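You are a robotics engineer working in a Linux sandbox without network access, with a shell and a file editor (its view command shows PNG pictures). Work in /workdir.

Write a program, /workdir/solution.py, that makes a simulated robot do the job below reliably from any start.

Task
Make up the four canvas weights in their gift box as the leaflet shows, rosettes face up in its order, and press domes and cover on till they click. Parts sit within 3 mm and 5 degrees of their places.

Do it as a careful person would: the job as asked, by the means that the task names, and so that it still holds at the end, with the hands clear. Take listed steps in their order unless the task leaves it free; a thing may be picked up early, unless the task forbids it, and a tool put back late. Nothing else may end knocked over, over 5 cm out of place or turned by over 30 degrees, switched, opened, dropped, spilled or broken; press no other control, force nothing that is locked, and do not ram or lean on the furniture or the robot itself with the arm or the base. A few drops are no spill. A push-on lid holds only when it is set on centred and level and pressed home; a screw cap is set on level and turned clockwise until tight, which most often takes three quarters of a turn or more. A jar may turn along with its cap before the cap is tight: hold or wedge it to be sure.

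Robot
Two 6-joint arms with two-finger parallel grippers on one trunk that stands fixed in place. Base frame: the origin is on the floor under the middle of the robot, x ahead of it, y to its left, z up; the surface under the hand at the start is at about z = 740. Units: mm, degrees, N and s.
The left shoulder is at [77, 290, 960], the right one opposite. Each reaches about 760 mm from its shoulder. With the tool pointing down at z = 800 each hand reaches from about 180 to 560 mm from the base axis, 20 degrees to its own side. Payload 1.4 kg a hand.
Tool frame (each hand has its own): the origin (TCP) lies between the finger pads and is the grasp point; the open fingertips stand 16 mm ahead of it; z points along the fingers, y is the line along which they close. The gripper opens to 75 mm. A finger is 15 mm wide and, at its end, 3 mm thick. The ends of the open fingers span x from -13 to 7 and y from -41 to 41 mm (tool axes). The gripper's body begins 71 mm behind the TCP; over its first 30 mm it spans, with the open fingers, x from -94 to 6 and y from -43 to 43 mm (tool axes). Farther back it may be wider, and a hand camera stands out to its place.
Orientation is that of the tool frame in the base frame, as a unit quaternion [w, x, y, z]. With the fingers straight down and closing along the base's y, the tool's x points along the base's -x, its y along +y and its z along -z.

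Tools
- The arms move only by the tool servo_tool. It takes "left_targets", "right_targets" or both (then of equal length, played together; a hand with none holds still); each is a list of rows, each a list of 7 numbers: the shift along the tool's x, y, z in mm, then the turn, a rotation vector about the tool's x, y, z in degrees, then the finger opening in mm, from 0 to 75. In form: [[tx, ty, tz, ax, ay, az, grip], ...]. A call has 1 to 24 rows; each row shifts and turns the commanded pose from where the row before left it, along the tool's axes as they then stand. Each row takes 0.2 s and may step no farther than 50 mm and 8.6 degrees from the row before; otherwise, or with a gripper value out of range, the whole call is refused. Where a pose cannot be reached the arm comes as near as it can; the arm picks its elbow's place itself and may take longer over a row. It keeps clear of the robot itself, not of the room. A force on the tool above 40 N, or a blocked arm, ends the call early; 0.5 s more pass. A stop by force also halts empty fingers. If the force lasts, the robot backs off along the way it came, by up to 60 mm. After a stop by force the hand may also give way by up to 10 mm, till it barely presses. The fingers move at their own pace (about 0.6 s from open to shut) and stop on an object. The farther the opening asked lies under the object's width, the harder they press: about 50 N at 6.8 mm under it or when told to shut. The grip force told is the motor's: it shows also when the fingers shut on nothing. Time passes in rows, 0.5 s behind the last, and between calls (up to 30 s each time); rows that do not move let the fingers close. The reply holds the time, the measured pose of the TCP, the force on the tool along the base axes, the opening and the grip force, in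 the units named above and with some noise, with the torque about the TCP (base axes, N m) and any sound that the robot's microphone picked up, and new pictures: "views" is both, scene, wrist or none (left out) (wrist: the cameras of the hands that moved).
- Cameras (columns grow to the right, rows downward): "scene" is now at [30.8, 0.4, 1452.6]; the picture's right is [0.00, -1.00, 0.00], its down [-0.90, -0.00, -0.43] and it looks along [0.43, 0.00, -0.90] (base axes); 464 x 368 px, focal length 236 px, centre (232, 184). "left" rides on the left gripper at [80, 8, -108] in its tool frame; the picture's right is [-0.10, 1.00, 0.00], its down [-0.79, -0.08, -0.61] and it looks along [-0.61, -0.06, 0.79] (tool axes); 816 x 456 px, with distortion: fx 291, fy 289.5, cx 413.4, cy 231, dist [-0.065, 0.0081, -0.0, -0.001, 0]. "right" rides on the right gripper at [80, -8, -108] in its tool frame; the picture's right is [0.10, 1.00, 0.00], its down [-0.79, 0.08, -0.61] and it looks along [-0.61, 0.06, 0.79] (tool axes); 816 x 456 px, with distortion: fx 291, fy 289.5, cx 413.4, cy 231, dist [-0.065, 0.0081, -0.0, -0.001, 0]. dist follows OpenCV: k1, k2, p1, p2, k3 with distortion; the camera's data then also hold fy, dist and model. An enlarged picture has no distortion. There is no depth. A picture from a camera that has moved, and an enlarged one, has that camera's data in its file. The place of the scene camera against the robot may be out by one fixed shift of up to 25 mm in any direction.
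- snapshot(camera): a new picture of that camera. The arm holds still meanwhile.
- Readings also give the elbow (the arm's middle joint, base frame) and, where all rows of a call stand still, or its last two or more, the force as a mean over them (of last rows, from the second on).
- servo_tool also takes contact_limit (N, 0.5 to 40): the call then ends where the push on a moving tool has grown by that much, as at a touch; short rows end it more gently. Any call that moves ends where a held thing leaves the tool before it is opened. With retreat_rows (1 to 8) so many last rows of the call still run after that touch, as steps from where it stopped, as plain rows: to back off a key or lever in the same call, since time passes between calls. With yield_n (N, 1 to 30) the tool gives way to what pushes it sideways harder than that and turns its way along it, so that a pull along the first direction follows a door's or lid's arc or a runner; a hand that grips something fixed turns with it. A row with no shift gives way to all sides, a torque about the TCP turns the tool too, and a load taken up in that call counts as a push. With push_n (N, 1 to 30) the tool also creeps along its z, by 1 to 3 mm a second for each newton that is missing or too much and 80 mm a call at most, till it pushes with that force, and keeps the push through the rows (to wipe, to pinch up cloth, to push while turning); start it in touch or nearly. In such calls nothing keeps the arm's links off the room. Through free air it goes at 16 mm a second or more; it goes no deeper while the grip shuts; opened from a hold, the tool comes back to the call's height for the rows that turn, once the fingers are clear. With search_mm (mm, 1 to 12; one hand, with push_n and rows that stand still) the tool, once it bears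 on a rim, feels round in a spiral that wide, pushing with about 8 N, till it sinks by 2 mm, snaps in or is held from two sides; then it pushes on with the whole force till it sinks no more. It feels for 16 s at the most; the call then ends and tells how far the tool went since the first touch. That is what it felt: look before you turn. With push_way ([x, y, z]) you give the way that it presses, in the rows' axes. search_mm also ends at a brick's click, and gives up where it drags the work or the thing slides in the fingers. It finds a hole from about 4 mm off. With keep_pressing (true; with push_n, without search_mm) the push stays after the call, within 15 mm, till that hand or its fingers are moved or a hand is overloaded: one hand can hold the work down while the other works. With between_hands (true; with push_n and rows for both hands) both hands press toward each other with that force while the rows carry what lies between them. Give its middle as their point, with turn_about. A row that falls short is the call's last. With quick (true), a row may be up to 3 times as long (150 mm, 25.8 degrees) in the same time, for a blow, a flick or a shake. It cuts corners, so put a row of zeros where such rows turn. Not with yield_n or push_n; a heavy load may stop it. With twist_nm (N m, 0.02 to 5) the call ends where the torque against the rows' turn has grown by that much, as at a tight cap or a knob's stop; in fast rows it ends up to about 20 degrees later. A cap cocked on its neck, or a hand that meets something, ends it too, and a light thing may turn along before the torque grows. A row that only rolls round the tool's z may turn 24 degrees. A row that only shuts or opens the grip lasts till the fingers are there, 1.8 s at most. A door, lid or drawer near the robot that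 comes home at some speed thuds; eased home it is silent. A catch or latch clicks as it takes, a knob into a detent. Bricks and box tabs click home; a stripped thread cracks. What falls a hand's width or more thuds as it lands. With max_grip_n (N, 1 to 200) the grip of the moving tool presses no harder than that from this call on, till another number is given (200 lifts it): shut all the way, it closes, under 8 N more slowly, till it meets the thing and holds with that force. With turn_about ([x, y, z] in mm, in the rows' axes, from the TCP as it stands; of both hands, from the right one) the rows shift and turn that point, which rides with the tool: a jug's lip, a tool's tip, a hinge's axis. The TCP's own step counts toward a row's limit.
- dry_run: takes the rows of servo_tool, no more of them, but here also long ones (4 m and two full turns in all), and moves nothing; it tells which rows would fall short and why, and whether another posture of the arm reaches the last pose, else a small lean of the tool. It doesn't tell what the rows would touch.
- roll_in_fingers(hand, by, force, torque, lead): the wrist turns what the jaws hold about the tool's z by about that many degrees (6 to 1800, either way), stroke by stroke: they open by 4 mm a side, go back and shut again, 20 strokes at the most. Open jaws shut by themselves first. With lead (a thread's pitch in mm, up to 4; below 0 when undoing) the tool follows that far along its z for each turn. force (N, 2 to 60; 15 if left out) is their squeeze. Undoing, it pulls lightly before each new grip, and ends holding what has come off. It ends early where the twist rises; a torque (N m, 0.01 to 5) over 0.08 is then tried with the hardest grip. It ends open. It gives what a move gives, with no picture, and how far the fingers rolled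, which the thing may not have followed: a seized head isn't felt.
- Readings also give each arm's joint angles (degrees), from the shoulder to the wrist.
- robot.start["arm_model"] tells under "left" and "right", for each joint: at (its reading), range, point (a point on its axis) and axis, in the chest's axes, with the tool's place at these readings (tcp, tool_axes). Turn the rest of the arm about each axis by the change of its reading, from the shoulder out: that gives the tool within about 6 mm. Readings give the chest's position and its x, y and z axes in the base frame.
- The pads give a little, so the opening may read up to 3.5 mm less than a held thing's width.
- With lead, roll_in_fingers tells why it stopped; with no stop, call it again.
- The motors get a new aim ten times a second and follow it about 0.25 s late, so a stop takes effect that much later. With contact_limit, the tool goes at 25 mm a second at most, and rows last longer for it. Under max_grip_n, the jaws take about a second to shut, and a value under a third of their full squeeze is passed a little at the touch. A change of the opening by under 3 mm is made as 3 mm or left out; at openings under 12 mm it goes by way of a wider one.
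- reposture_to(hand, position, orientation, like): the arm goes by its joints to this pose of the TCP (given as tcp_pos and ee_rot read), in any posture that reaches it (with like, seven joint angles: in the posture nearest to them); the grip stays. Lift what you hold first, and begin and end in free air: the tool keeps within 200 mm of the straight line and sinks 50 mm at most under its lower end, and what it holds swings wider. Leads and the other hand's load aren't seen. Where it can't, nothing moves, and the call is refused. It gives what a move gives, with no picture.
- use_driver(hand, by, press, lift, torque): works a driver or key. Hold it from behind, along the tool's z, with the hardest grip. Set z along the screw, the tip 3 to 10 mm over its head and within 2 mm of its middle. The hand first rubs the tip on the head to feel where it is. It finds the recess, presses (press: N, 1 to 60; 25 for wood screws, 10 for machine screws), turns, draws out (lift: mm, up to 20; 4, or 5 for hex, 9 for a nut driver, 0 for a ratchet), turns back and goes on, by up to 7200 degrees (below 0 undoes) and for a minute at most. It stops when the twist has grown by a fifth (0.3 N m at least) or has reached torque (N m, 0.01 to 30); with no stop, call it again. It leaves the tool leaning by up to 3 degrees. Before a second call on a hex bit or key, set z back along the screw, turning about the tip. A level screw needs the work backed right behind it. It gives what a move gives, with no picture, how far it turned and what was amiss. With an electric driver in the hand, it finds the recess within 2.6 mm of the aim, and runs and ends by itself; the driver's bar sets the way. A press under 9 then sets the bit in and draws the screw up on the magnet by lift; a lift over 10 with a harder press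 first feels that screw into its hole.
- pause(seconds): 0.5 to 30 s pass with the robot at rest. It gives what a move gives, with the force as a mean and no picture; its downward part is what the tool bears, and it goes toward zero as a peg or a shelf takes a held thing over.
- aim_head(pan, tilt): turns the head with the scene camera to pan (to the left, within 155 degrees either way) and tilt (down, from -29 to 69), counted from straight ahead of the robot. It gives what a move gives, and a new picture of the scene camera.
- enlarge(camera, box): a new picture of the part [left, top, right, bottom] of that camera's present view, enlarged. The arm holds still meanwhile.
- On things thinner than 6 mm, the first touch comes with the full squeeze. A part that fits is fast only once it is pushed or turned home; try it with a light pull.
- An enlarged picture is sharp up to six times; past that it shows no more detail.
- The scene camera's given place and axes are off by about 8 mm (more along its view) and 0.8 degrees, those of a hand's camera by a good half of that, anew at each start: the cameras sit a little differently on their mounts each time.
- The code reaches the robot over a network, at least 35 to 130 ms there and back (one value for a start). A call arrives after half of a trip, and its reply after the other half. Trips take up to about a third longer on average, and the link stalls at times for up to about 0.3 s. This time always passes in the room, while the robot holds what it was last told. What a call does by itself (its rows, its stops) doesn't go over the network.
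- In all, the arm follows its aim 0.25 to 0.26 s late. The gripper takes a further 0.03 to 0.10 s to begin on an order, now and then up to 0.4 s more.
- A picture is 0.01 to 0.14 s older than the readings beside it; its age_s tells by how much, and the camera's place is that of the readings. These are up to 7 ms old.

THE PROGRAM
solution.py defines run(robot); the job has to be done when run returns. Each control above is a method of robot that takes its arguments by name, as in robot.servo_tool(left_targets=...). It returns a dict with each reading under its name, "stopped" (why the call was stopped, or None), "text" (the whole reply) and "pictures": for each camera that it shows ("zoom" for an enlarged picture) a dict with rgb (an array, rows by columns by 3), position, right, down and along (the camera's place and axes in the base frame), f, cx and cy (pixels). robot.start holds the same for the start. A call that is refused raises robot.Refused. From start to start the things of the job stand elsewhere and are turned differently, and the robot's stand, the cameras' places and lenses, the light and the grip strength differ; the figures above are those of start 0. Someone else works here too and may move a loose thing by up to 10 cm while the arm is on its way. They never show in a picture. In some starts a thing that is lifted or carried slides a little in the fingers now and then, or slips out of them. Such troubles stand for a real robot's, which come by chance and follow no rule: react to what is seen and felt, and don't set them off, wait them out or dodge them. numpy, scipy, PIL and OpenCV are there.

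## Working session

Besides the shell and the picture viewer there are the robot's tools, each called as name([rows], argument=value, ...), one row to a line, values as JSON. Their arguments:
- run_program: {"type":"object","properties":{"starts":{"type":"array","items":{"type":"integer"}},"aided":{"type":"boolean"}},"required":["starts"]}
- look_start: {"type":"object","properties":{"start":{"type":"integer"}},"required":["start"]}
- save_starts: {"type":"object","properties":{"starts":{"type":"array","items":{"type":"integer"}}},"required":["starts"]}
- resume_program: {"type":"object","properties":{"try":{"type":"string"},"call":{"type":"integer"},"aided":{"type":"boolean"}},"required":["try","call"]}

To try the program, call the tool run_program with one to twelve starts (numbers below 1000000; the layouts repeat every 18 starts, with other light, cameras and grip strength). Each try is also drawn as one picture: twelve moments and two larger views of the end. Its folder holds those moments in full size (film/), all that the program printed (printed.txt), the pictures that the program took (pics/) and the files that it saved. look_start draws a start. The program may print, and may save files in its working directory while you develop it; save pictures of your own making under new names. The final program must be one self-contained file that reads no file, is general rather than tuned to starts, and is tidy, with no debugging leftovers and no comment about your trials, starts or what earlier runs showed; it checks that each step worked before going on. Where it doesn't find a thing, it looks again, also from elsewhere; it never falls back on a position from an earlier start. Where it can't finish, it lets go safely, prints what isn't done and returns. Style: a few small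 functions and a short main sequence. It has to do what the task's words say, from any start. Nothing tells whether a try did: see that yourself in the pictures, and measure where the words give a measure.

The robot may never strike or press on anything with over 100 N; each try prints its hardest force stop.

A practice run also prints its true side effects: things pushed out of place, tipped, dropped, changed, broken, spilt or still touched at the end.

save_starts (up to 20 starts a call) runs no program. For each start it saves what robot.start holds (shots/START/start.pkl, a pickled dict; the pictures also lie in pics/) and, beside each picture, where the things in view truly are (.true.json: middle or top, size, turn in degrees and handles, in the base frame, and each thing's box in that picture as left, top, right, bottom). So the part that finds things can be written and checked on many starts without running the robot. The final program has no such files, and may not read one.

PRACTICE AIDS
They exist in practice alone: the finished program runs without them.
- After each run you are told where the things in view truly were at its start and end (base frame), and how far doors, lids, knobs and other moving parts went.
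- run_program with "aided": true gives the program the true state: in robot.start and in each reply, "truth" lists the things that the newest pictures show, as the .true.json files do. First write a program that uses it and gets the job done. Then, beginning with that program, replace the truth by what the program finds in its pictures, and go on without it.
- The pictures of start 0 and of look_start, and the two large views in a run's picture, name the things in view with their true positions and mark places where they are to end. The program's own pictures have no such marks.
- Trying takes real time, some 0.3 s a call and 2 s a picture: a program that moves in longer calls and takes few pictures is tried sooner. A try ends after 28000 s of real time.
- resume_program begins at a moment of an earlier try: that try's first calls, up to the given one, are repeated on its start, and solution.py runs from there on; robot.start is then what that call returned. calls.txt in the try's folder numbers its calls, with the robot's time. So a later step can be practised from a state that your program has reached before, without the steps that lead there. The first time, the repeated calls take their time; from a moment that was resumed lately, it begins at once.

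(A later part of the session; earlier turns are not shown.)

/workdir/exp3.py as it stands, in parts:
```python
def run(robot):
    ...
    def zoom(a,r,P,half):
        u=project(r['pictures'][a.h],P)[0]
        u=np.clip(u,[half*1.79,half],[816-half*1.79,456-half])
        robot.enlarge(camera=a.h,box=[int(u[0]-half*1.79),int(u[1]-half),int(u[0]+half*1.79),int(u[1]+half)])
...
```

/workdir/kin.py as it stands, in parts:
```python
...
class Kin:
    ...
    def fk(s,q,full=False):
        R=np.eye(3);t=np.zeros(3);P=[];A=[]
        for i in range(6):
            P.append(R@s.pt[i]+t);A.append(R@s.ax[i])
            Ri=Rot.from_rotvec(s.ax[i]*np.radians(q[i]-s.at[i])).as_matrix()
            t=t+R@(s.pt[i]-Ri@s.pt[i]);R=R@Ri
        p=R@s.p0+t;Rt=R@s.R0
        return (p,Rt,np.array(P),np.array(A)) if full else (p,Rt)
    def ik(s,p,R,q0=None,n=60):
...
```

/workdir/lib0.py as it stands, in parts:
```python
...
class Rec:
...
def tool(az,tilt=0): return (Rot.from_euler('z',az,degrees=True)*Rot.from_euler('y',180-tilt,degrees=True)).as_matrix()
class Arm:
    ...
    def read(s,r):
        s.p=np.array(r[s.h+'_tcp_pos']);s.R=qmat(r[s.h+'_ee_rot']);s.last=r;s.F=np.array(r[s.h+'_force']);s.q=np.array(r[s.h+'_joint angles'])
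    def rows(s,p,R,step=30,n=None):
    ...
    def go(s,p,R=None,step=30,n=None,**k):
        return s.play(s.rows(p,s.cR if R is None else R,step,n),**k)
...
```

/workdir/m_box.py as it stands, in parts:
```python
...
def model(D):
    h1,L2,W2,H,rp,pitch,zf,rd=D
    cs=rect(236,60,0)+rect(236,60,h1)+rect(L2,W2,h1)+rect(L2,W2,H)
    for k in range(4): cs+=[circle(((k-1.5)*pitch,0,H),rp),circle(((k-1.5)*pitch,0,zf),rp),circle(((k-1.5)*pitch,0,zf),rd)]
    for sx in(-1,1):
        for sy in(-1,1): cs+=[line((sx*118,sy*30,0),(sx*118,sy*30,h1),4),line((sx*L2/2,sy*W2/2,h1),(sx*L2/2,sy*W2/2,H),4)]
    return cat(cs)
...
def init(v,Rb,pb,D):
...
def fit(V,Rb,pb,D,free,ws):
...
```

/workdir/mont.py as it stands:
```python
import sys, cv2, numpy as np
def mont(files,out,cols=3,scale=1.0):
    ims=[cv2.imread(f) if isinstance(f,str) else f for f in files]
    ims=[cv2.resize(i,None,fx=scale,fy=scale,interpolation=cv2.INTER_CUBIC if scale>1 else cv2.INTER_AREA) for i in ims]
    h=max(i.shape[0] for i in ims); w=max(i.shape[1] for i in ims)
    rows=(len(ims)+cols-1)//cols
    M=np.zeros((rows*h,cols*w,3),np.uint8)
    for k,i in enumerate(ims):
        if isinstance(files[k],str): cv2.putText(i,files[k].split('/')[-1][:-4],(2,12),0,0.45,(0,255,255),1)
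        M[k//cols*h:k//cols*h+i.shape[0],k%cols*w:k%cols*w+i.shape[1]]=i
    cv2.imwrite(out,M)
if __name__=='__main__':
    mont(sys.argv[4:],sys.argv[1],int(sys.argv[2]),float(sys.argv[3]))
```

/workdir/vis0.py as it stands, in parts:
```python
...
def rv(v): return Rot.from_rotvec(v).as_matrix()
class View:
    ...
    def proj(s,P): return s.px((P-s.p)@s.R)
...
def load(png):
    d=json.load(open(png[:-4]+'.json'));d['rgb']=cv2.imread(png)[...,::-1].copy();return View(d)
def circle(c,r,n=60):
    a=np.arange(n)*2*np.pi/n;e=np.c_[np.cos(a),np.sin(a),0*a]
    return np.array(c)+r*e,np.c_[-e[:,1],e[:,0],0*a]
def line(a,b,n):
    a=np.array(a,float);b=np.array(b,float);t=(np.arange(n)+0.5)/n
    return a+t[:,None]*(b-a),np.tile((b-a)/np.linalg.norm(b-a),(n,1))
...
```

```bash
cd /workdir; cat > m_cal.py <<'E'
from m_box import *
import sys, m_box
D=np.array([8,227.2,54.4,16,24.4,56,10,12.])
run=sys.argv[1];L=pickle.load(open(run+'/log.pkl','rb'))
box=[t for t in L[0][2]['truth'] if 'box' in t['name']][0]
Rb=rv([0,0,np.radians(box['yaw'])]);pb=np.array(box['centre'])-[0,0,8]
out=[]
for h in ('left','right'):
    F=sorted(glob.glob(run+f'/pics/*_{h}.png'))[1:]
    E=[(i,r) for i,(n,k,r) in enumerate(L) if i and h in r['pictures']]
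    assert len(F)==len(E)
    st=np.array([cv2.imread(f,0) for f in F]);mask=cv2.dilate((np.percentile(st,92,axis=0)<100).astype(np.uint8),np.ones((9,9)))
    for f,(i,r) in zip(F,E):
        v=load(f);e0=v.edges
        def ed(u,n,w,e0=e0): o,wt=e0(u,n,w);return o,wt*(mask[u[:,1].astype(int),u[:,0].astype(int)]==0)
        v.edges=ed;v.rgb=v.rgb*(mask==0)[...,None]
        if not init(v,Rb,pb,D): continue
        _,o=fit([v],Rb,pb,D,[],[7,5,4,3,2,2,1.5])
        vis,t,n,wt,_,_=o[0];res=((v.proj(model(D)[0][vis]@Rb.T+pb)-t)*n).sum(1)[wt>0]
        good=(abs(res)<0.4).mean()
        out.append(dict(h=h,i=i,good=good,n=len(res),R=v.R,p=v.p,R0=v.R0,p0=v.p0,q=np.array(r[h+'_joint angles'])[[0,1,3,4,5,6]],tcp=np.array(r[h+'_tcp_pos']),rot=r[h+'_ee_rot'],call=L[i][0]))
        Rt=Rot.from_quat(np.roll(r[h+'_ee_rot'],-1)).as_matrix();dR=v.R@v.R0.T;dt=v.p+dR@(out[-1]['tcp']-v.p0)-out[-1]['tcp']
        if len(sys.argv)>2 and h=='left': print(i,round(good,2),out[-1]['q'].round(0),'dR',np.degrees(Rot.from_matrix(dR).as_rotvec()),'dtcp',dt.round(1))
pickle.dump(out,open(run+'/cal.pkl','wb'))
E
time python3 m_cal.py runs/008_start15 v; python3 m_cal.py runs/008_start10
```

```text
4 0.65 [ 29.  63.  36.  83.  77. -98.] dR [-1.11  0.71  1.4 ] dtcp [1.7 2.5 0.5]
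6 0.82 [45. 58. 48. 66. 94. 54.] dR [-0.13  1.28  1.16] dtcp [-1.6  7.5 -0.8]
8 0.72 [39. 58. 42. 73. 87.  1.] dR [-0.56  0.52  1.12] dtcp [-1.3  6.8  0.3]
10 0.68 [ 60.  58.  47.  68. 102.  46.] dR [0.02 1.23 0.74] dtcp [-3.3  7.7 -2.2]
12 0.77 [ 46.  66.  32.  79.  91. -98.] dR [-0.55  1.2   1.22] dtcp [ 1.8  3.3 -1.2]
14 0.77 [ 19.  53.  54.  65.  90. -31.] dR [-1.12  0.83  1.25] dtcp [0.7 6.6 1.5]
15 0.78 [ 19.  53.  51.  67.  90. -31.] dR [-1.16  0.67  1.11] dtcp [0.6 6.  2.5]
16 0.72 [ 19.  52.  57.  65.  90. -31.] dR [-1.12  0.99  1.33] dtcp [0.4 6.7 0.6]
17 0.76 [ 19.  51.  56.  65.  90. -31.] dR [-1.18  0.73  1.03] dtcp [-0.4  4.   1.8]
18 0.78 [ 20.  52.  53.  66.  90. -30.] dR [-1.23  0.51  1.19] dtcp [0.3 7.1 3.3]
19 0.77 [ 19.  52.  53.  67.  90. -30.] dR [-1.22  0.72  1.08] dtcp [-0.1  4.2  1.2]
20 0.79 [ 20.  52.  55.  65.  90. -30.] dR [-1.2   0.83  1.07] dtcp [0.  4.7 1.6]
22 0.74 [28. 59. 53. 70. 94. -1.] dR [-1.12  0.12  1.33] dtcp [-0.3  5.   1.6]
24 0.77 [ 56.  29.  98.  42.  83. -23.] dR [0.02 1.42 1.12] dtcp [ 2.8  8.5 -0.4]
26 0.73 [56. 53. 53. 69. 99. 32.] dR [-0.16  1.11  0.88] dtcp [-2.3  7.  -0.6]
28 0.77 [ 38.  54.  55.  69. 100.  92.] dR [-0.42  1.27  1.33] dtcp [-2.5  3.3  0.5]
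30 0.71 [53. 38. 85. 53. 90.  4.] dR [-0.09  1.06  1.33] dtcp [1.1 8.2 0.1]
32 0.7 [ 24.  52.  61.  57.  73. -46.] dR [-0.92  0.78  1.26] dtcp [1.6 7.4 1.7]
33 0.73 [ 24.  54.  57.  59.  73. -47.] dR [-0.9   0.76  1.17] dtcp [1.  6.6 1.7]
34 0.68 [ 24.  53.  63.  57.  73. -46.] dR [-0.91  0.96  1.28] dtcp [1.5 7.8 0.4]
35 0.69 [ 24.  53.  62.  57.  73. -47.] dR [-0.88  0.89  1.01] dtcp [0.5 5.3 0.5]
36 0.7 [ 24.  53.  59.  58.  73. -46.] dR [-0.94  0.78  1.24] dtcp [1.7 7.9 1.4]
37 0.68 [ 24.  53.  59.  59.  73. -46.] dR [-0.94  0.78  1.2 ] dtcp [1.1 6.8 1.4]
38 0.68 [ 24.  53.  59.  58.  73. -46.] dR [-0.96  0.88  1.11] dtcp [0.9 5.9 1.7]
40 0.73 [ 45.  29.  92.  51.  84. -65.] dR [-0.38  1.3   1.12] dtcp [1.9 4.7 0.5]
42 0.65 [ 51.  28. 100.  51.  90. -65.] dR [-0.28  1.6   1.51] dtcp [3.1 4.9 1.1]
44 0.73 [61. 40. 84. 54. 86.  4.] dR [-0.01  0.92  1.23] dtcp [ 2.6  8.9 -0.4]
46 0.7 [ 44.  34.  88.  50.  83. -36.] dR [-0.06  1.79  1.29] dtcp [2.6 6.2 1.3]
48 0.66 [ 22.  21. 114.  37.  99.  23.] dR [-1.12  0.87  0.92] dtcp [-3.   2.8  3.5]
50 0.72 [ 28.  47.  63.  63.  88. -27.] dR [-0.96  1.11  1.37] dtcp [1.5 6.8 0.9]
51 0.71 [ 28.  49.  60.  64.  88. -27.] dR [-1.    1.11  1.3 ] dtcp [1.4 6.5 0.9]
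52 0.73 [ 29.  48.  64.  62.  88. -27.] dR [-0.98  1.16  1.35] dtcp [ 1.1  7.3 -0.3]
53 0.74 [ 28.  48.  64.  62.  88. -28.] dR [-0.99  1.2   1.08] dtcp [0.3 4.4 0.3]
54 0.73 [ 29.  48.  61.  63.  88. -27.] dR [-1.02  1.07  1.31] dtcp [1.4 6.8 0.7]
55 0.72 [ 29.  48.  61.  64.  88. -27.] dR [-0.97  1.29  1.24] dtcp [ 0.9  5.5 -0. ]
56 0.73 [ 29.  48.  62.  62.  88. -27.] dR [-0.96  1.18  1.07] dtcp [0.6 4.8 0.9]
58 0.7 [ 45.  58.  48.  78.  91. -24.] dR [-0.88  0.67  1.26] dtcp [ 1.1  4.6 -0.1]
60 0.72 [ 52.  39.  77.  66.  88. -27.] dR [-0.33  1.1   1.5 ] dtcp [3.2 6.7 0.2]
62 0.81 [ 44.  42.  73.  68. 104.  94.] dR [-0.4   1.03  1.23] dtcp [-3.6  1.5  1. ]
64 0.81 [ 45.  48.  68.  74. 106. 106.] dR [-0.36  0.81  1.79] dtcp [-1.3  2.2  0.2]
66 0.7 [ 46.  30.  93.  48.  84. -36.] dR [-0.14  1.49  1.32] dtcp [2.5 7.4 0.6]
68 0.68 [ 43.  32.  97.  54.  74. -91.] dR [-0.42  1.01  1.24] dtcp [3.5 2.8 0.8]
69 0.66 [ 42.  33.  97.  55.  74. -91.] dR [-0.46  1.01  1.3 ] dtcp [3.5 2.5 0.5]
70 0.69 [ 43.  32.  99.  54.  74. -90.] dR [-0.24  1.38  1.6 ] dtcp [4.3 4.6 0. ]
71 0.68 [ 42.  32.  99.  54.  74. -92.] dR [-0.45  1.08  1.3 ] dtcp [3.5 2.4 0.4]
72 0.67 [ 43.  32.  98.  54.  74. -91.] dR [-0.47  1.06  1.53] dtcp [5.3 4.2 0.7]
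73 0.68 [ 43.  32.  98.  55.  74. -91.] dR [-0.4   1.13  1.45] dtcp [4.4 3.1 0. ]
74 0.68 [ 42.  32.  98.  54.  74. -91.] dR [-0.34  1.15  1.37] dtcp [3.6 3.4 0.5]
real	0m26.410s
user	0m25.959s
sys	0m0.769s
```

```bash
cd /workdir; cat > m_cal2.py <<'E'
from vis0 import *
from kin import Kin
import sys
for run in sys.argv[1:]:
  L=pickle.load(open(run+'/log.pkl','rb'));C=pickle.load(open(run+'/cal.pkl','rb'))
  for h in ('left','right'):
    k=Kin(L[0][2],h);S=[c for c in C if c['h']==h and c['good']>0.55]
    Q=np.array([np.array(r[h+'_joint angles'])[[0,1,3,4,5,6]] for n,kk,r in L])
    for c in S:
        Rt=Rot.from_quat(np.roll(c['rot'],-1)).as_matrix();c['Rt']=Rt
        p,R,P,A=k.fk(c['q'],True);c['P']=P;c['A']=A;c['fkerr']=np.r_[p-c['tcp'],np.degrees(Rot.from_matrix(R@Rt.T).as_rotvec())]
        m=[(0.5*(P[1]+P[2]),1.5,1),(P[2],.4,2),(0.5*(P[2]+P[3]),1.0,2),(P[3],.4,3),(P[4],.4,4),(P[5]+(p-P[5])*0.3,0.8,5)]
        c['tau']=np.array([sum(np.cross(x-P[j],[0,0,-9.81*w])@A[j]/1000 for x,w,l in m if l>=j) for j in range(6)])
        s=np.zeros(6)
        for i in range(1,c['i']+1): s=np.clip(s+(Q[i]-Q[i-1])/0.15,-1,1)
        c['s']=s
    print(run,h,len(S),'fk err',np.abs([c['fkerr'] for c in S]).max(0))
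    def design(c,use):
        Jm=np.vstack([np.cross(c['A'],c['p0']-c['P']).T,c['A'].T])*np.radians(1);Rt=c['Rt'];cols={}
        def sk(v): return np.array([[0,-v[2],v[1]],[v[2],0,-v[0]],[-v[1],v[0],0]])
        cols['off']=Jm[:,:5];cols['camt']=np.vstack([Rt,0*Rt]);cols['camr']=np.vstack([0*Rt,Rt*np.radians(1)])
        cols['xy']=np.eye(6)[:,:2];cols['z']=np.eye(6)[:,2:3]
        cols['tilt']=(np.vstack([-sk(c['p0']-c['P'][0]),np.eye(3)])*np.radians(1))[:,:2]
        cols['flex']=(Jm*c['tau'])[:,1:5];cols['back']=Jm*c['s'];cols['gain']=Jm*np.radians(c['q']-[30,45,70,60,90,0])
        cols['len']=np.vstack([np.c_[c['P'][2]-c['P'][1],c['P'][3]-c['P'][2]]/260,np.zeros((3,2))])
        return [cols[u] for u in use]
    W=np.r_[1,1,1,[200]*3]
    Y=np.array([np.r_[c['p']-c['p0'],Rot.from_matrix(c['R']@c['R0'].T).as_rotvec()] for c in S])
    b=['off','camt','camr','xy']
    for use in (b,b+['back'],b+['back','flex'],b+['back','flex','z','tilt'],b+['back','flex','gain'],b+['back','flex','gain','z','tilt','len']):
        X=np.array([np.hstack(design(c,use)) for c in S]);Xw=(X*W[:,None]).reshape(-1,X.shape[2]);x=np.linalg.solve(Xw.T@Xw+0.01*np.eye(X.shape[2]),Xw.T@(Y*W).ravel())
        r=Y-X@x;rt=np.array([a[:3]+np.cross(a[3:],c['tcp']-c['p0']) for a,c in zip(r,S)])
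        print('  ',use[4:],'tcp',rt.std(0),'rot',np.degrees(r[:,3:].std(0)))
        if len(use) in (6,10):
            i=0;o=''
            for u,d in zip(use,design(S[0],use)): o+=' %s %s'%(u,x[i:i+d.shape[1]]);i+=d.shape[1]
            print('      ',o)
E
python3 m_cal2.py runs/008_start15 runs/008_start10
```

```text
runs/008_start15 left 48 fk err [0.59 0.68 0.61 0.12 0.12 0.16]
   [] tcp [0.81 1.08 1.09] rot [0.19 0.26 0.14]
   ['back'] tcp [0.7  0.83 1.05] rot [0.16 0.23 0.1 ]
   ['back', 'flex'] tcp [0.63 0.76 1.  ] rot [0.16 0.21 0.1 ]
        off [-0.26  0.13  0.89  0.65 -1.11] camt [ 2.38  0.3  -0.92] camr [-0.19 -0.22 -1.05] xy [1.66 4.18] back [-0.12 -0.05  0.01 -0.07 -0.   -0.01] flex [ 0.03 -0.32  1.49  2.06]
   ['back', 'flex', 'z', 'tilt'] tcp [0.61 0.64 0.53] rot [0.1  0.21 0.11]
   ['back', 'flex', 'gain'] tcp [0.61 0.7  0.97] rot [0.16 0.21 0.11]
   ['back', 'flex', 'gain', 'z', 'tilt', 'len'] tcp [0.54 0.63 0.49] rot [0.1  0.18 0.1 ]
        off [-0.39  1.57 -0.14 -0.72 -1.76] camt [ 2.59  0.53 -0.69] camr [-0.18 -0.09 -1.02] xy [5.22 1.76] back [-0.12 -0.06 -0.01 -0.06 -0.03 -0.04] flex [ 0.06 -0.19  2.61  2.21] gain [0.33 0.39 1.21 1.61 0.37 0.05] z [11.37] tilt [ 0.24 -0.68] len [-4.23 -4.74]
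runs/008_start15 right 46 fk err [0.66 0.46 0.69 0.13 0.14 0.14]
   [] tcp [0.94 0.93 1.28] rot [0.19 0.15 0.16]
   ['back'] tcp [0.78 0.64 1.13] rot [0.19 0.15 0.11]
   ['back', 'flex'] tcp [0.73 0.48 0.91] rot [0.16 0.1  0.11]
        off [ 0.33 -0.82  0.76 -0.62  1.8 ] camt [-2.83 -1.63  0.8 ] camr [-0.3   0.37 -0.89] xy [-2.44  1.86] back [-0.12 -0.07  0.05 -0.   -0.04 -0.01] flex [ 0.09 -0.17  0.87 -0.36]
   ['back', 'flex', 'z', 'tilt'] tcp [0.65 0.44 0.44] rot [0.06 0.08 0.1 ]
   ['back', 'flex', 'gain'] tcp [0.74 0.51 0.84] rot [0.15 0.09 0.11]
   ['back', 'flex', 'gain', 'z', 'tilt', 'len'] tcp [0.62 0.44 0.43] rot [0.06 0.08 0.1 ]
        off [ 0.23  0.94 -0.95 -0.55  1.15] camt [-2.76 -1.63  1.87] camr [-0.31  0.41 -0.94] xy [-1.8  1.8] back [-0.13 -0.06  0.02 -0.03 -0.09 -0.02] flex [-0.04  0.16  0.99  1.52] gain [0.1  0.66 0.19 0.33 0.66 0.01] z [-0.61] tilt [-0.18 -0.74] len [ 0.89 -0.51]
runs/008_start10 left 48 fk err [0.54 0.62 0.67 0.13 0.15 0.14]
   [] tcp [1.28 1.71 1.07] rot [0.18 0.18 0.18]
   ['back'] tcp [0.94 1.42 0.96] rot [0.17 0.16 0.16]
   ['back', 'flex'] tcp [0.77 1.25 0.97] rot [0.12 0.19 0.16]
        off [ 0.33  0.61 -0.07  3.92  2.66] camt [-4.13 11.52  4.28] camr [0.2  0.22 5.89] xy [ 3.96 -4.06] back [-0.14 -0.01  0.1   0.05 -0.17 -0.04] flex [ 0.06 -0.49  1.84 -0.24]
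   ['back', 'flex', 'z', 'tilt'] tcp [0.68 1.11 0.9 ] rot [0.12 0.16 0.17]
   ['back', 'flex', 'gain'] tcp [0.53 1.03 0.9 ] rot [0.12 0.16 0.21]
   ['back', 'flex', 'gain', 'z', 'tilt', 'len'] tcp [0.44 0.85 0.67] rot [0.13 0.14 0.14]
        off [ 0.19  6.55 -4.99  2.29  2.2 ] camt [-4.11 11.81 -0.07] camr [0.22 0.59 5.9 ] xy [10.19 -9.52] back [-0.13 -0.01  0.07  0.01 -0.12 -0.01] flex [-0.28  0.28  3.86  3.35] gain [ 0.38  4.23  3.37  4.95  1.82 -0.1 ] z [7.44] tilt [ 0.29 -0.46] len [-4.91 -9.35]
runs/008_start10 right 41 fk err [0.65 0.68 0.67 0.14 0.11 0.15]
   [] tcp [0.85 0.98 0.84] rot [0.19 0.16 0.17]
   ['back'] tcp [0.66 0.67 0.82] rot [0.19 0.15 0.11]
   ['back', 'flex'] tcp [0.63 0.58 0.64] rot [0.15 0.15 0.11]
        off [ 0.28 -0.84  0.15 -3.03  0.37] camt [-2.05  1.08  1.67] camr [-0.26  0.32  0.8 ] xy [-12.95  -3.1 ] back [-0.14 -0.04 -0.01 -0.04 -0.   -0.03] flex [ 0.07 -0.1  -0.07  0.97]
   ['back', 'flex', 'z', 'tilt'] tcp [0.6  0.49 0.37] rot [0.08 0.14 0.11]
   ['back', 'flex', 'gain'] tcp [0.6  0.55 0.64] rot [0.15 0.14 0.11]
   ['back', 'flex', 'gain', 'z', 'tilt', 'len'] tcp [0.55 0.49 0.37] rot [0.08 0.13 0.11]
        off [ 0.16  0.63  0.34 -2.73 -0.1 ] camt [-1.7   1.02  3.79] camr [-0.29  0.38  0.76] xy [-13.02  -3.16] back [-0.14 -0.03 -0.   -0.02 -0.06 -0.05] flex [-0.06 -0.04 -1.27  2.55] gain [ 0.05  0.33 -0.8  -1.12  0.61  0.03] z [-1.51] tilt [-0.06 -0.67] len [1.99 0.37]
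```

```bash
cd /workdir
cat > exp5.py <<'E'
def run(robot):
    robot=Rec(robot);rng=np.random.default_rng(1);out=[]
    arms={h:Arm(robot,h) for h in ('left','right')}
    def rep(a,p,R):
        q=Rot.from_matrix(R).as_quat()
        r=robot.reposture_to(hand=a.h,position=[float(x) for x in p],orientation=[float(q[3]),*map(float,q[:3])]);a.read(r);a.cp=np.array(p,float);a.cR=R;return r
    for h,s in (('left',1),('right',-1)): r=rep(arms[h],[300,s*420,950],tool(0))
    for h,s,p,az in (('left',1,[420,20,830],-80),('left',1,[330,250,830],0),('right',-1,[480,-50,830],80)):
        a=arms[h];k=Kin(robot.start,h);rep(a,p,tool(az));q0,e=k.ik(np.array(p,float),tool(az),[0,40,80,60,90,0])
        sg=np.array([1,1,-1,1,1,1])
        seq=list(np.arange(0,1.5,.15))+list(np.arange(1.5,-1.5,-.15))+list(np.arange(-1.5,0.1,.15))+[1,-1,2,-2,0,0.7,-0.7,0.8,0.85,0.9,0.95,1.0,1.05,1.1,1.1,1.1,-1,-1.05,-1.1,-1.15,-1.2]
        for x in seq:
            q=q0+sg*x;pp,RR=k.fk(q);a.go(pp,RR,n=1)
            out.append((h,q0,sg,x,a.q[J],a.p,a.R,a.F))
        rep(a,[300,s*420,950],tool(0))
    pickle.dump((out,robot.log[0][2]),open('fr.pkl','wb'))
E
cat lib0.py kin.py exp5.py > solution.py
cat > m_fr.py <<'E'
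from vis0 import *
from kin import *
import sys
rows=[]
for run in sys.argv[1:]:
    out,st=pickle.load(open(run+'/fr.pkl','rb'));n=len(out)//3
    for b in range(3):
        k=Kin(st,out[b*n][0]);X=[];Y=[]
        for h,q0,sg,x,q,p,R,F in out[b*n:(b+1)*n]:
            pp,RR,P,A=k.fk(q,True);Jm=np.vstack([np.cross(A,pp-P).T*np.radians(1)/0.1,A.T/0.04,np.eye(6)/0.03])
            e=np.r_[(p-pp)/0.1,np.degrees(Rot.from_matrix(R@RR.T).as_rotvec())/0.04,np.zeros(6)]
            X.append(x);Y.append((q+np.linalg.lstsq(Jm,e,rcond=None)[0]-q0)*sg)
        X=np.array(X);Y=np.array(Y);ims=[]
        for j in range(6):
            im=np.full((260,260,3),255,np.uint8);f=lambda a,b:(int(130+a*60),int(130-b*60))
            cv2.line(im,f(-2,-2),f(2,2),(200,200,200))
            for i in range(len(X)):
                if 0<i<41: cv2.line(im,f(X[i-1],Y[i-1,j]),f(X[i],Y[i,j]),(0,0,0))
                cv2.circle(im,f(X[i],Y[i,j]),2,(0,0,255) if i>40 else (255,0,0),-1)
            ims.append(im)
        rows.append(np.hstack(ims))
        if run==sys.argv[1] and b==0:
            for x,y in list(zip(X,Y))[8:]: print('%.2f'%x,y-x)
cv2.imwrite('tmp/a.png',np.vstack(rows))
E
```

```text
(no output)
```

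run_program(starts=[15,3], aided=true)

```text
start 15: the program ran to its end; ended at 168 s after 194 calls; force stops 0; side effects: none; picture: runs/009_start15/film.png
truly, at the start (base frame, mm): gift box base middle [415.0, 11.0, 748.0], turned -92.0 degrees; weight shell middle [260.0, 212.0, 750.0], turned 125.0 degrees; steel slug middle [593.0, 257.0, 746.0], turned -149.0 degrees; rosette disc middle [565.0, -161.0, 757.0], turned -87.0 degrees; weight shell middle [322.0, 121.0, 750.0], turned -41.0 degrees; steel slug middle [277.0, 41.0, 746.0], turned -21.0 degrees; rosette disc middle [492.0, -95.0, 757.0], turned -87.0 degrees; weight shell middle [283.0, -28.0, 750.0], turned 59.0 degrees; steel slug middle [403.0, 191.0, 746.0], turned -62.0 degrees; rosette disc middle [562.0, -92.0, 757.0], turned -87.0 degrees; weight shell middle [422.0, 270.0, 750.0], turned -89.0 degrees; steel slug middle [286.0, 310.0, 746.0], turned -24.0 degrees; rosette disc middle [495.0, -165.0, 757.0], turned -87.0 degrees; gold-rimmed dome middle [456.0, -326.0, 749.0], turned -40.0 degrees; gold-rimmed dome middle [243.0, -271.0, 749.0], turned -101.0 degrees; gold-rimmed dome middle [370.0, -180.0, 749.0], turned -18.0 degrees
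truly, at the end (base frame, mm): gift box base middle [415.0, 11.0, 748.0], turned -92.0 degrees; weight shell middle [260.0, 212.0, 750.0], turned 125.0 degrees; steel slug middle [593.0, 257.0, 746.0], turned -149.0 degrees; rosette disc middle [565.0, -161.0, 757.0], turned -87.0 degrees; weight shell middle [322.0, 121.0, 750.0], turned -41.0 degrees; steel slug middle [277.0, 41.0, 746.0], turned -21.0 degrees; rosette disc middle [492.0, -95.0, 757.0], turned -87.0 degrees; weight shell middle [283.0, -28.0, 750.0], turned 59.0 degrees; steel slug middle [403.0, 191.0, 746.0], turned -62.0 degrees; rosette disc middle [562.0, -92.0, 757.0], turned -87.0 degrees; weight shell middle [422.0, 270.0, 750.0], turned -89.0 degrees; steel slug middle [286.0, 310.0, 746.0], turned -24.0 degrees; rosette disc middle [495.0, -165.0, 757.0], turned -87.0 degrees; gold-rimmed dome middle [456.0, -326.0, 749.0], turned -40.0 degrees; gold-rimmed dome middle [243.0, -271.0, 749.0], turned -101.0 degrees; gold-rimmed dome middle [370.0, -180.0, 749.0], turned -18.0 degrees

start 3: the program ran to its end; ended at 162 s after 194 calls; force stops 0; side effects: none; picture: runs/009_start3/film.png
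truly, at the start (base frame, mm): gift box base middle [455.0, 81.0, 748.0], turned -90.0 degrees; weight shell middle [362.0, 51.0, 750.0], turned 113.0 degrees; steel slug middle [550.0, 225.0, 746.0], turned 174.0 degrees; rosette disc middle [583.0, -202.0, 757.0], turned -82.0 degrees; weight shell middle [306.0, 308.0, 750.0], turned 125.0 degrees; steel slug middle [560.0, 291.0, 746.0], turned 78.0 degrees; rosette disc middle [503.0, -142.0, 757.0], turned -82.0 degrees; weight shell middle [414.0, 282.0, 750.0], turned -84.0 degrees; steel slug middle [498.0, 254.0, 746.0], turned 66.0 degrees; rosette disc middle [573.0, -132.0, 757.0], turned -82.0 degrees; weight shell middle [391.0, 357.0, 750.0], turned 144.0 degrees; steel slug middle [533.0, 367.0, 746.0], turned -168.0 degrees; rosette disc middle [513.0, -212.0, 757.0], turned -82.0 degrees; gold-rimmed dome middle [417.0, -314.0, 749.0], turned 21.0 degrees; gold-rimmed dome middle [414.0, -104.0, 749.0], turned 56.0 degrees; gold-rimmed dome middle [359.0, 139.0, 749.0], turned -82.0 degrees
truly, at the end (base frame, mm): gift box base middle [455.0, 81.0, 748.0], turned -90.0 degrees; weight shell middle [307.0, 64.0, 750.0], turned 112.0 degrees; steel slug middle [550.0, 225.0, 746.0], turned 174.0 degrees; rosette disc middle [583.0, -202.0, 757.0], turned -82.0 degrees; weight shell middle [306.0, 308.0, 750.0], turned 125.0 degrees; steel slug middle [560.0, 291.0, 746.0], turned 78.0 degrees; rosette disc middle [503.0, -142.0, 757.0], turned -82.0 degrees; weight shell middle [414.0, 282.0, 750.0], turned -84.0 degrees; steel slug middle [498.0, 254.0, 746.0], turned 66.0 degrees; rosette disc middle [573.0, -132.0, 757.0], turned -82.0 degrees; weight shell middle [391.0, 357.0, 750.0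], turned 144.0 degrees; steel slug middle [533.0, 367.0, 746.0], turned -168.0 degrees; rosette disc middle [513.0, -212.0, 757.0], turned -82.0 degrees; gold-rimmed dome middle [417.0, -314.0, 749.0], turned 21.0 degrees; gold-rimmed dome middle [414.0, -104.0, 749.0], turned 56.0 degrees; gold-rimmed dome middle [359.0, 139.0, 749.0], turned -82.0 degrees
```

```bash
cd /workdir; python3 m_fr.py runs/009_start15 runs/009_start3
```

```text
1.20 [-0.32 -0.83 -0.55 -0.47 -0.42 -0.53]
1.35 [-0.38 -0.92 -0.66 -0.43 -0.56 -0.59]
1.50 [-0.38 -1.09 -0.83 -0.63 -0.43 -0.55]
1.35 [-0.22 -0.92 -0.68 -0.49 -0.28 -0.4 ]
1.20 [-0.1  -0.58 -0.21 -0.1  -0.11 -0.32]
1.05 [-0.06 -0.4  -0.17 -0.17 -0.06 -0.18]
0.90 [ 0.03 -0.24 -0.03  0.01  0.1  -0.03]
0.75 [ 0.17 -0.13 -0.04 -0.16  0.24  0.12]
0.60 [ 0.17 -0.05 -0.22 -0.19  0.3   0.24]
0.45 [ 0.3   0.17 -0.24 -0.16  0.4   0.42]
0.30 [ 0.4   0.31 -0.1   0.01  0.56  0.48]
0.15 [ 0.34  0.39 -0.07 -0.04  0.32  0.49]
0.00 [0.48 0.55 0.08 0.11 0.47 0.67]
-0.15 [0.24 0.7  0.22 0.28 0.24 0.43]
-0.30 [0.39 0.84 0.37 0.44 0.4  0.64]
-0.45 [0.3  1.01 0.52 0.45 0.58 0.54]
-0.60 [0.45 1.15 0.68 0.6  0.74 0.69]
-0.75 [0.34 0.88 0.32 0.18 0.47 0.19]
-0.90 [0.37 1.03 0.48 0.42 0.58 0.23]
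-1.05 [ 0.29  0.66 -0.18 -0.12  0.36  0.2 ]
-1.20 [0.37 0.9  0.02 0.09 0.5  0.26]
-1.35 [0.34 1.01 0.14 0.23 0.68 0.22]
-1.50 [ 0.35  0.93 -0.02 -0.1   0.43  0.35]
-1.35 [ 0.22  0.81 -0.1  -0.13  0.33  0.2 ]
-1.20 [ 0.11  0.61 -0.31 -0.39  0.17  0.07]
-1.05 [ 0.03  0.44 -0.85 -0.72  0.03 -0.09]
-0.90 [ 0.07  0.34 -0.93 -0.56 -0.01 -0.26]
-0.75 [-0.12  0.17 -1.05 -0.64 -0.22 -0.37]
-0.60 [-0.27  0.02 -1.19 -0.79 -0.37 -0.52]
-0.45 [-0.33 -0.12 -0.69 -0.51 -0.46 -0.62]
-0.30 [-0.24 -0.29 -0.72 -0.58 -0.29 -0.15]
-0.15 [-0.36 -0.35 -0.54 -0.24 -0.45 -0.27]
-0.00 [-0.32 -0.51 -0.49 -0.28 -0.6  -0.22]
1.00 [-0.24 -0.75 -0.15 -0.16 -0.58 -0.25]
-1.00 [0.5  1.13 1.09 0.63 0.4  0.46]
2.00 [-0.14 -1.56 -1.32 -0.86 -0.16 -0.28]
-2.00 [ 0.3   1.2  -0.11  0.02  0.38  0.36]
0.00 [-0.33 -0.69 -1.33 -0.66 -0.28 -0.35]
0.70 [-0.29 -0.93 -1.01 -0.71 -0.49 -0.4 ]
-0.70 [0.44 0.52 0.6  0.61 0.32 0.25]
0.80 [-0.43 -0.65 -0.26 -0.16 -0.22 -0.23]
0.85 [-0.34 -0.7  -0.31 -0.18 -0.35 -0.26]
0.90 [-0.39 -0.75 -0.37 -0.23 -0.4  -0.31]
0.95 [-0.42 -0.8  -0.42 -0.28 -0.43 -0.35]
1.00 [-0.36 -0.8  -0.42 -0.35 -0.48 -0.3 ]
1.05 [-0.32 -0.83 -0.48 -0.5  -0.53 -0.26]
1.10 [-0.36 -0.92 -0.55 -0.48 -0.55 -0.3 ]
1.10 [-0.36 -0.89 -0.52 -0.47 -0.54 -0.3 ]
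1.10 [-0.36 -0.89 -0.52 -0.48 -0.54 -0.3 ]
-1.00 [ 0.44  0.62 -0.64  0.05  0.35  0.44]
-1.05 [ 0.41  0.62 -0.61  0.1   0.45  0.52]
-1.10 [ 0.36  0.71 -0.55  0.17  0.5   0.51]
-1.15 [ 0.4   0.71 -0.53  0.19  0.51  0.55]
-1.20 [ 0.34  0.72 -0.45  0.26  0.56  0.5 ]
```

View /workdir/tmp/a.png

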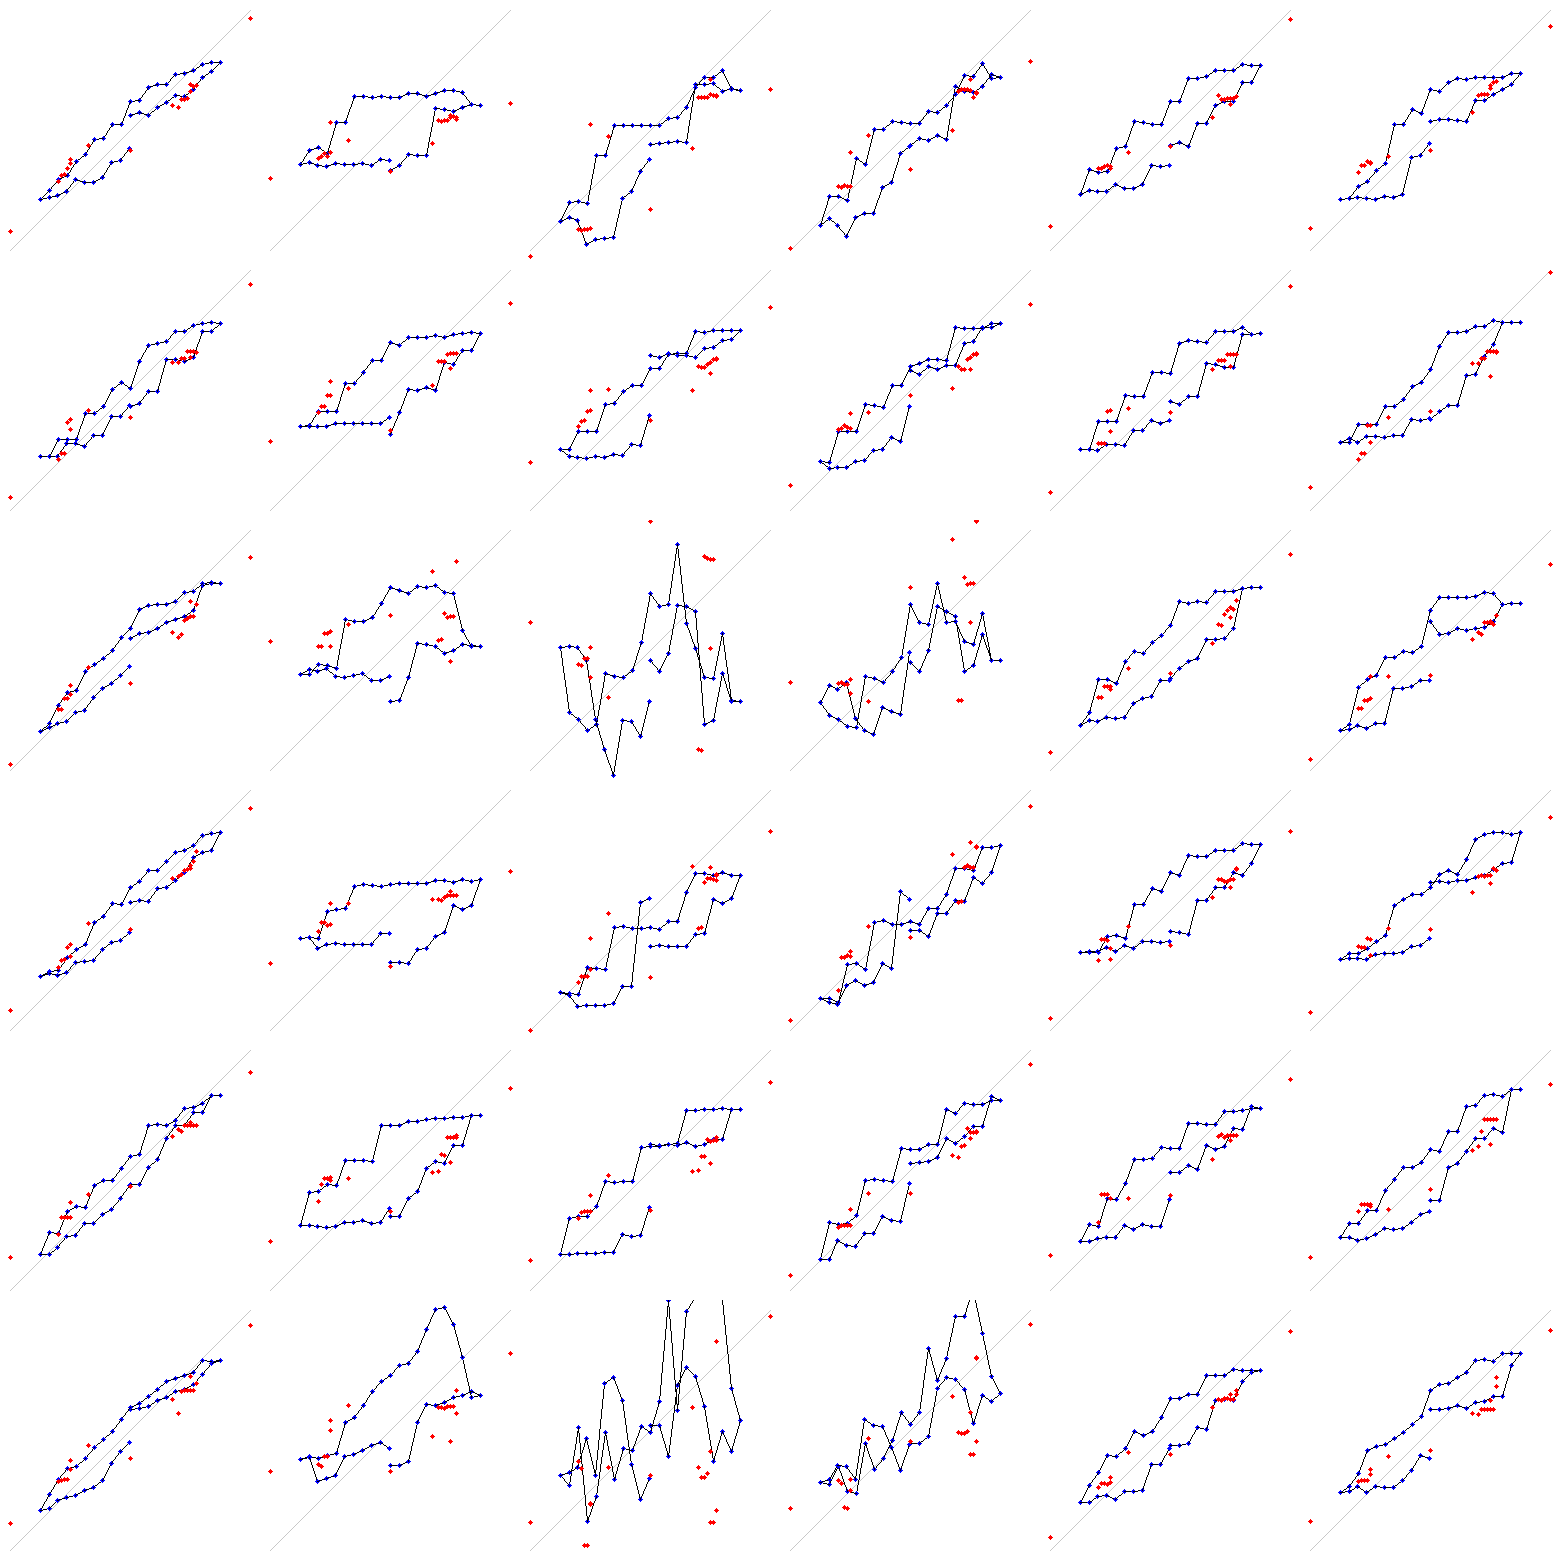

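```bash
cd /workdir; python3 -c "
from vis0 import *
from kin import *
out,st=pickle.load(open('runs/009_start3/fr.pkl','rb'));n=len(out)//3
k=Kin(st,'right')
for h,q0,sg,x,q,p,R,F in out[2*n:3*n][:42]+out[2*n:3*n][48:]:
    pp,RR=k.fk(q0+sg*x)
    print('%.2f'%x,q,'e',(p-pp).round(1),np.degrees(Rot.from_matrix(R@RR.T).as_rotvec()),F)
print(q0)
"
```

```text
0.00 [ 34.8  68.6  30.7  79.8  89.7 -45.2] e [-0.1  4.6  4.9] [ 0.68 -0.63  0.02] [-3.2 -1.6 -0.1]
0.15 [ 34.8  68.6  30.7  79.8  89.7 -45.2] e [0.7 4.2 5.4] [ 0.89 -0.67  0.02] [-3.7 -1.2  0.2]
0.30 [ 34.8  68.7  31.2  79.9  89.8 -45.2] e [-0.8  2.3  3.4] [ 0.74 -0.1   0.02] [-4.8 -2.3 -0.2]
0.45 [ 34.9  69.3  30.   80.7  90.  -45.1] e [-0.2  1.7  3.6] [ 0.47 -0.1   0.18] [-4.3 -3.   0. ]
0.60 [ 35.   69.6  29.7  80.9  90.  -45.2] e [0.2 1.3 2.8] [0.69 0.03 0.18] [0.7 0.9 0. ]
0.75 [ 35.1  69.6  29.9  80.9  90.5 -45.1] e [1.1 0.3 3.2] [ 0.47 -0.21  0.18] [-1.2 -0.9  0. ]
0.90 [ 35.1  69.7  30.4  80.7  90.5 -45.1] e [ 0.6 -0.7  1.3] [0.39 0.11 0.17] [-2.  -2.1 -0.4]
1.05 [ 35.2  69.8  31.3  80.1  90.5 -45. ] e [-0.1 -1.5 -2.6] [0.39 0.5  0.17] [3.  1.4 0. ]
1.20 [ 35.4  69.8  30.8  80.6  90.8 -45. ] e [ 0.4 -1.7 -0.2] [0.34 0.25 0.33] [-1.4 -0.9  1.3]
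1.35 [ 35.6  69.8  31.1  80.5  90.9 -44.5] e [-0.5 -1.7 -1.5] [0.22 0.25 0.  ] [-4.2 -4.3 -0.9]
1.50 [ 35.6  69.8  30.6  80.6  91.  -44.3] e [ 1.3 -1.   1.6] [ 0.66 -0.05 -0.16] [-2.7 -2.8 -0.6]
1.35 [ 35.6  69.8  30.1  80.9  91.  -44.3] e [1.3 0.  3.6] [ 0.67 -0.28 -0.15] [-3.  -1.9 -0.5]
1.20 [ 35.6  70.4  28.5  81.6  91.  -44.3] e [1.6 1.4 4.1] [ 0.53 -0.34 -0.15] [ 0.4  0.5 -0.2]
1.05 [ 35.4  71.   27.3  82.4  91.  -44.4] e [1.9 0.5 4.2] [ 0.25 -0.22 -0.15] [-5.1 -3.4 -0.8]
0.90 [ 35.3  71.3  28.5  81.9  90.9 -44.4] e [-1.4 -0.7 -3.2] [-0.46  0.58 -0.31] [0.4 1.4 0.3]
0.75 [ 35.3  71.2  28.5  81.9  90.9 -44.4] e [-2.1 -0.7 -3.7] [-0.67  0.62 -0.31] [1.7 2.  0. ]
0.60 [ 35.3  70.9  28.8  81.2  90.9 -44.6] e [-0.3  1.  -3. ] [-0.44  0.13 -0.14] [3.3 2.9 0.3]
0.45 [ 35.1  70.5  30.4  80.8  90.6 -44.7] e [-4.6 -1.1 -7.2] [-0.9   1.   -0.23] [-1.4 -1.  -0.3]
0.30 [ 35.   70.3  28.6  81.4  90.6 -44.8] e [-0.2  1.8  1.3] [-0.24 -0.18 -0.23] [-3.8 -1.5 -1. ]
0.15 [ 34.9  70.3  30.3  80.3  90.5 -44.8] e [-2.4  0.5 -5.9] [-0.73  0.37 -0.3 ] [2.4 2.  0.2]
0.00 [ 34.8  70.1  30.8  80.1  90.5 -44.9] e [-3.5  0.  -7.2] [-1.09  0.58 -0.3 ] [ 1.7  2.  -0.1]
-0.15 [ 34.6  70.   30.7  80.3  90.2 -45.3] e [-3.8 -0.4 -6.6] [-0.96  0.76  0.02] [-4.3 -2.4 -0.7]
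-0.30 [ 34.4  69.9  31.1  79.8  90.  -45.5] e [-3.6 -0.2 -7.6] [-0.84  0.77 -0.14] [-1.2  0.3 -0.3]
-0.45 [ 34.3  69.6  31.1  79.6  89.9 -45.6] e [-2.   0.6 -6.4] [-0.68  0.37 -0.14] [4.8 4.3 0.4]
-0.60 [ 34.2  69.4  31.6  79.4  90.  -45.7] e [-2.7 -0.5 -7.2] [-0.97  0.5  -0.14] [2.6 2.4 0. ]
-0.75 [ 34.   69.3  30.8  79.8  89.7 -45.8] e [-2.1  0.3 -3.9] [-0.7   0.34 -0.23] [-3.2 -2.6 -0.9]
-0.90 [ 33.8  68.8  31.9  79.   89.6 -45.8] e [-2.   0.5 -4.9] [-0.67  0.29 -0.31] [ 4.4  2.9 -1.7]
-1.05 [ 33.8  68.8  32.3  79.   89.6 -45.9] e [-4.  -0.3 -6.6] [-1.1   0.6  -0.31] [-1.3 -0.9 -1.1]
-1.20 [ 33.6  68.7  30.7  79.4  89.3 -46.3] e [-0.6  2.  -0.6] [-0.49 -0.16 -0.16] [1.6 1.5 0.5]
-1.35 [ 33.4  68.8  31.7  79.1  89.1 -46.5] e [-2.7 -0.2 -5.3] [-0.8   0.55 -0.15] [-0.5 -0.6 -0.7]
-1.50 [ 33.1  68.7  31.5  79.1  88.8 -46.6] e [-2.2 -0.5 -4.8] [-0.75  0.66 -0.31] [ 3.4  2.7 -0.7]
-1.35 [ 33.1  68.8  31.5  79.2  88.8 -46.6] e [-1.5 -0.9 -4.4] [-0.55  0.61 -0.31] [1.6 1.4 0.1]
-1.20 [ 33.3  68.4  31.4  79.4  88.9 -46.5] e [-1.1 -0.7 -0.1] [-0.28  0.31 -0.24] [-3.4 -3.2 -0.7]
-1.05 [ 33.3  68.4  30.9  79.4  88.9 -46.6] e [1.3 0.2 1.8] [ 0.13 -0.16 -0.08] [2.1 1.8 1.1]
-0.90 [ 33.4  68.4  31.5  79.2  88.8 -46.5] e [ 0.4 -0.9 -0.7] [ 0.13  0.22 -0.14] [3.1 1.9 0.1]
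-0.75 [ 33.4  68.8  30.   80.2  89.  -46.5] e [ 1.7 -0.7  3.7] [ 0.47 -0.17  0.02] [-3.4 -2.5 -0.4]
-0.60 [ 33.5  68.8  29.9  80.1  89.  -46.5] e [ 3.2 -0.4  4.3] [ 0.75 -0.3   0.02] [2.5 1.8 0.1]
-0.45 [ 33.6  68.9  30.3  80.1  89.  -46.4] e [ 2.2 -1.   2.7] [0.67 0.01 0.02] [ 0.8  0.9 -0.2]
-0.30 [ 33.9  68.9  31.3  79.7  89.4 -46.2] e [ 0.  -2.1 -1.6] [0.02 0.45 0.18] [1.6 1.3 0.9]
-0.15 [ 34.1  69.   31.9  79.3  89.4 -46. ] e [-0.9 -1.6 -3.8] [0.08 0.58 0.02] [2.4 0.8 0.4]
-0.00 [ 34.2  68.9  31.6  79.8  89.7 -46. ] e [-0.4 -1.6 -0.9] [0.12 0.4  0.34] [-3.  -2.6 -0.7]
1.00 [ 35.3  69.   31.1  80.3  90.6 -45.1] e [0.4 0.3 3.8] [ 0.66 -0.25  0.34] [-2.5 -2.4  0.6]
0.80 [ 34.7  69.6  31.4  80.   90.5 -45.3] e [ 1.2 -3.9 -2.7] [0.17 0.22 0.01] [ 3.8  1.4 -0.2]
0.85 [ 35.1  69.6  31.6  80.   90.5 -45.2] e [-0.5 -1.6 -3.1] [0.19 0.46 0.33] [-2.6 -1.3 -0.6]
0.90 [ 35.1  69.6  31.6  80.   90.5 -45.2] e [-0.2 -1.8 -2.8] [0.17 0.37 0.33] [-1.5 -0.4 -0.1]
0.95 [ 35.1  69.6  31.5  80.   90.5 -45.2] e [ 0.1 -1.9 -2.6] [0.24 0.36 0.33] [-1.1 -0.8 -0.4]
1.00 [ 35.1  69.6  32.3  79.6  90.5 -45.2] e [-1.  -3.1 -5.8] [0.1  0.78 0.33] [ 2.9  0.9 -0.5]
1.05 [ 35.1  69.6  32.3  79.6  90.5 -45.2] e [-0.8 -3.2 -5.7] [0.17 0.77 0.32] [3.1 0.8 0.7]
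1.10 [ 35.2  69.5  32.1  79.8  90.6 -44.8] e [-1.  -2.6 -3.6] [0.22 0.59 0.08] [-4.  -3.  -0.2]
1.10 [ 35.2  69.9  29.3  81.2  90.7 -44.7] e [ 2.6 -0.2  5. ] [ 0.8  -0.27 -0.15] [-2.8 -2.2  0.2]
1.10 [ 35.2  69.9  29.3  81.2  90.7 -44.7] e [ 2.6 -0.1  5. ] [ 0.8  -0.27 -0.15] [-2.8 -2.3 -0.2]
-1.00 [ 33.8  69.4  32.   79.2  89.1 -46.3] e [ -5.1  -0.1 -10.2] [-0.98  1.22  0.1 ] [ 5.2  3.7 -0.9]
-1.05 [ 33.6  68.8  32.7  78.7  89.1 -46.4] e [-4.  -0.7 -8.3] [-0.83  0.98  0.02] [ 2.5  2.1 -0.4]
-1.10 [ 33.6  68.8  32.7  78.7  89.1 -46.4] e [-4.3 -0.6 -8.5] [-0.9   0.99  0.02] [2.9 2.9 0.5]
-1.15 [ 33.6  68.6  31.4  79.1  89.1 -46.4] e [-1.4  1.4 -2.2] [-0.39  0.14  0.01] [ 0.6  1.4 -0.5]
-1.20 [ 33.6  68.6  31.3  79.2  89.  -46.4] e [-1.6  1.8 -2.2] [-0.38  0.07  0.01] [0.5 1.1 0.2]
[ 34.42  69.21  30.77  80.03  90.   -45.56]
```

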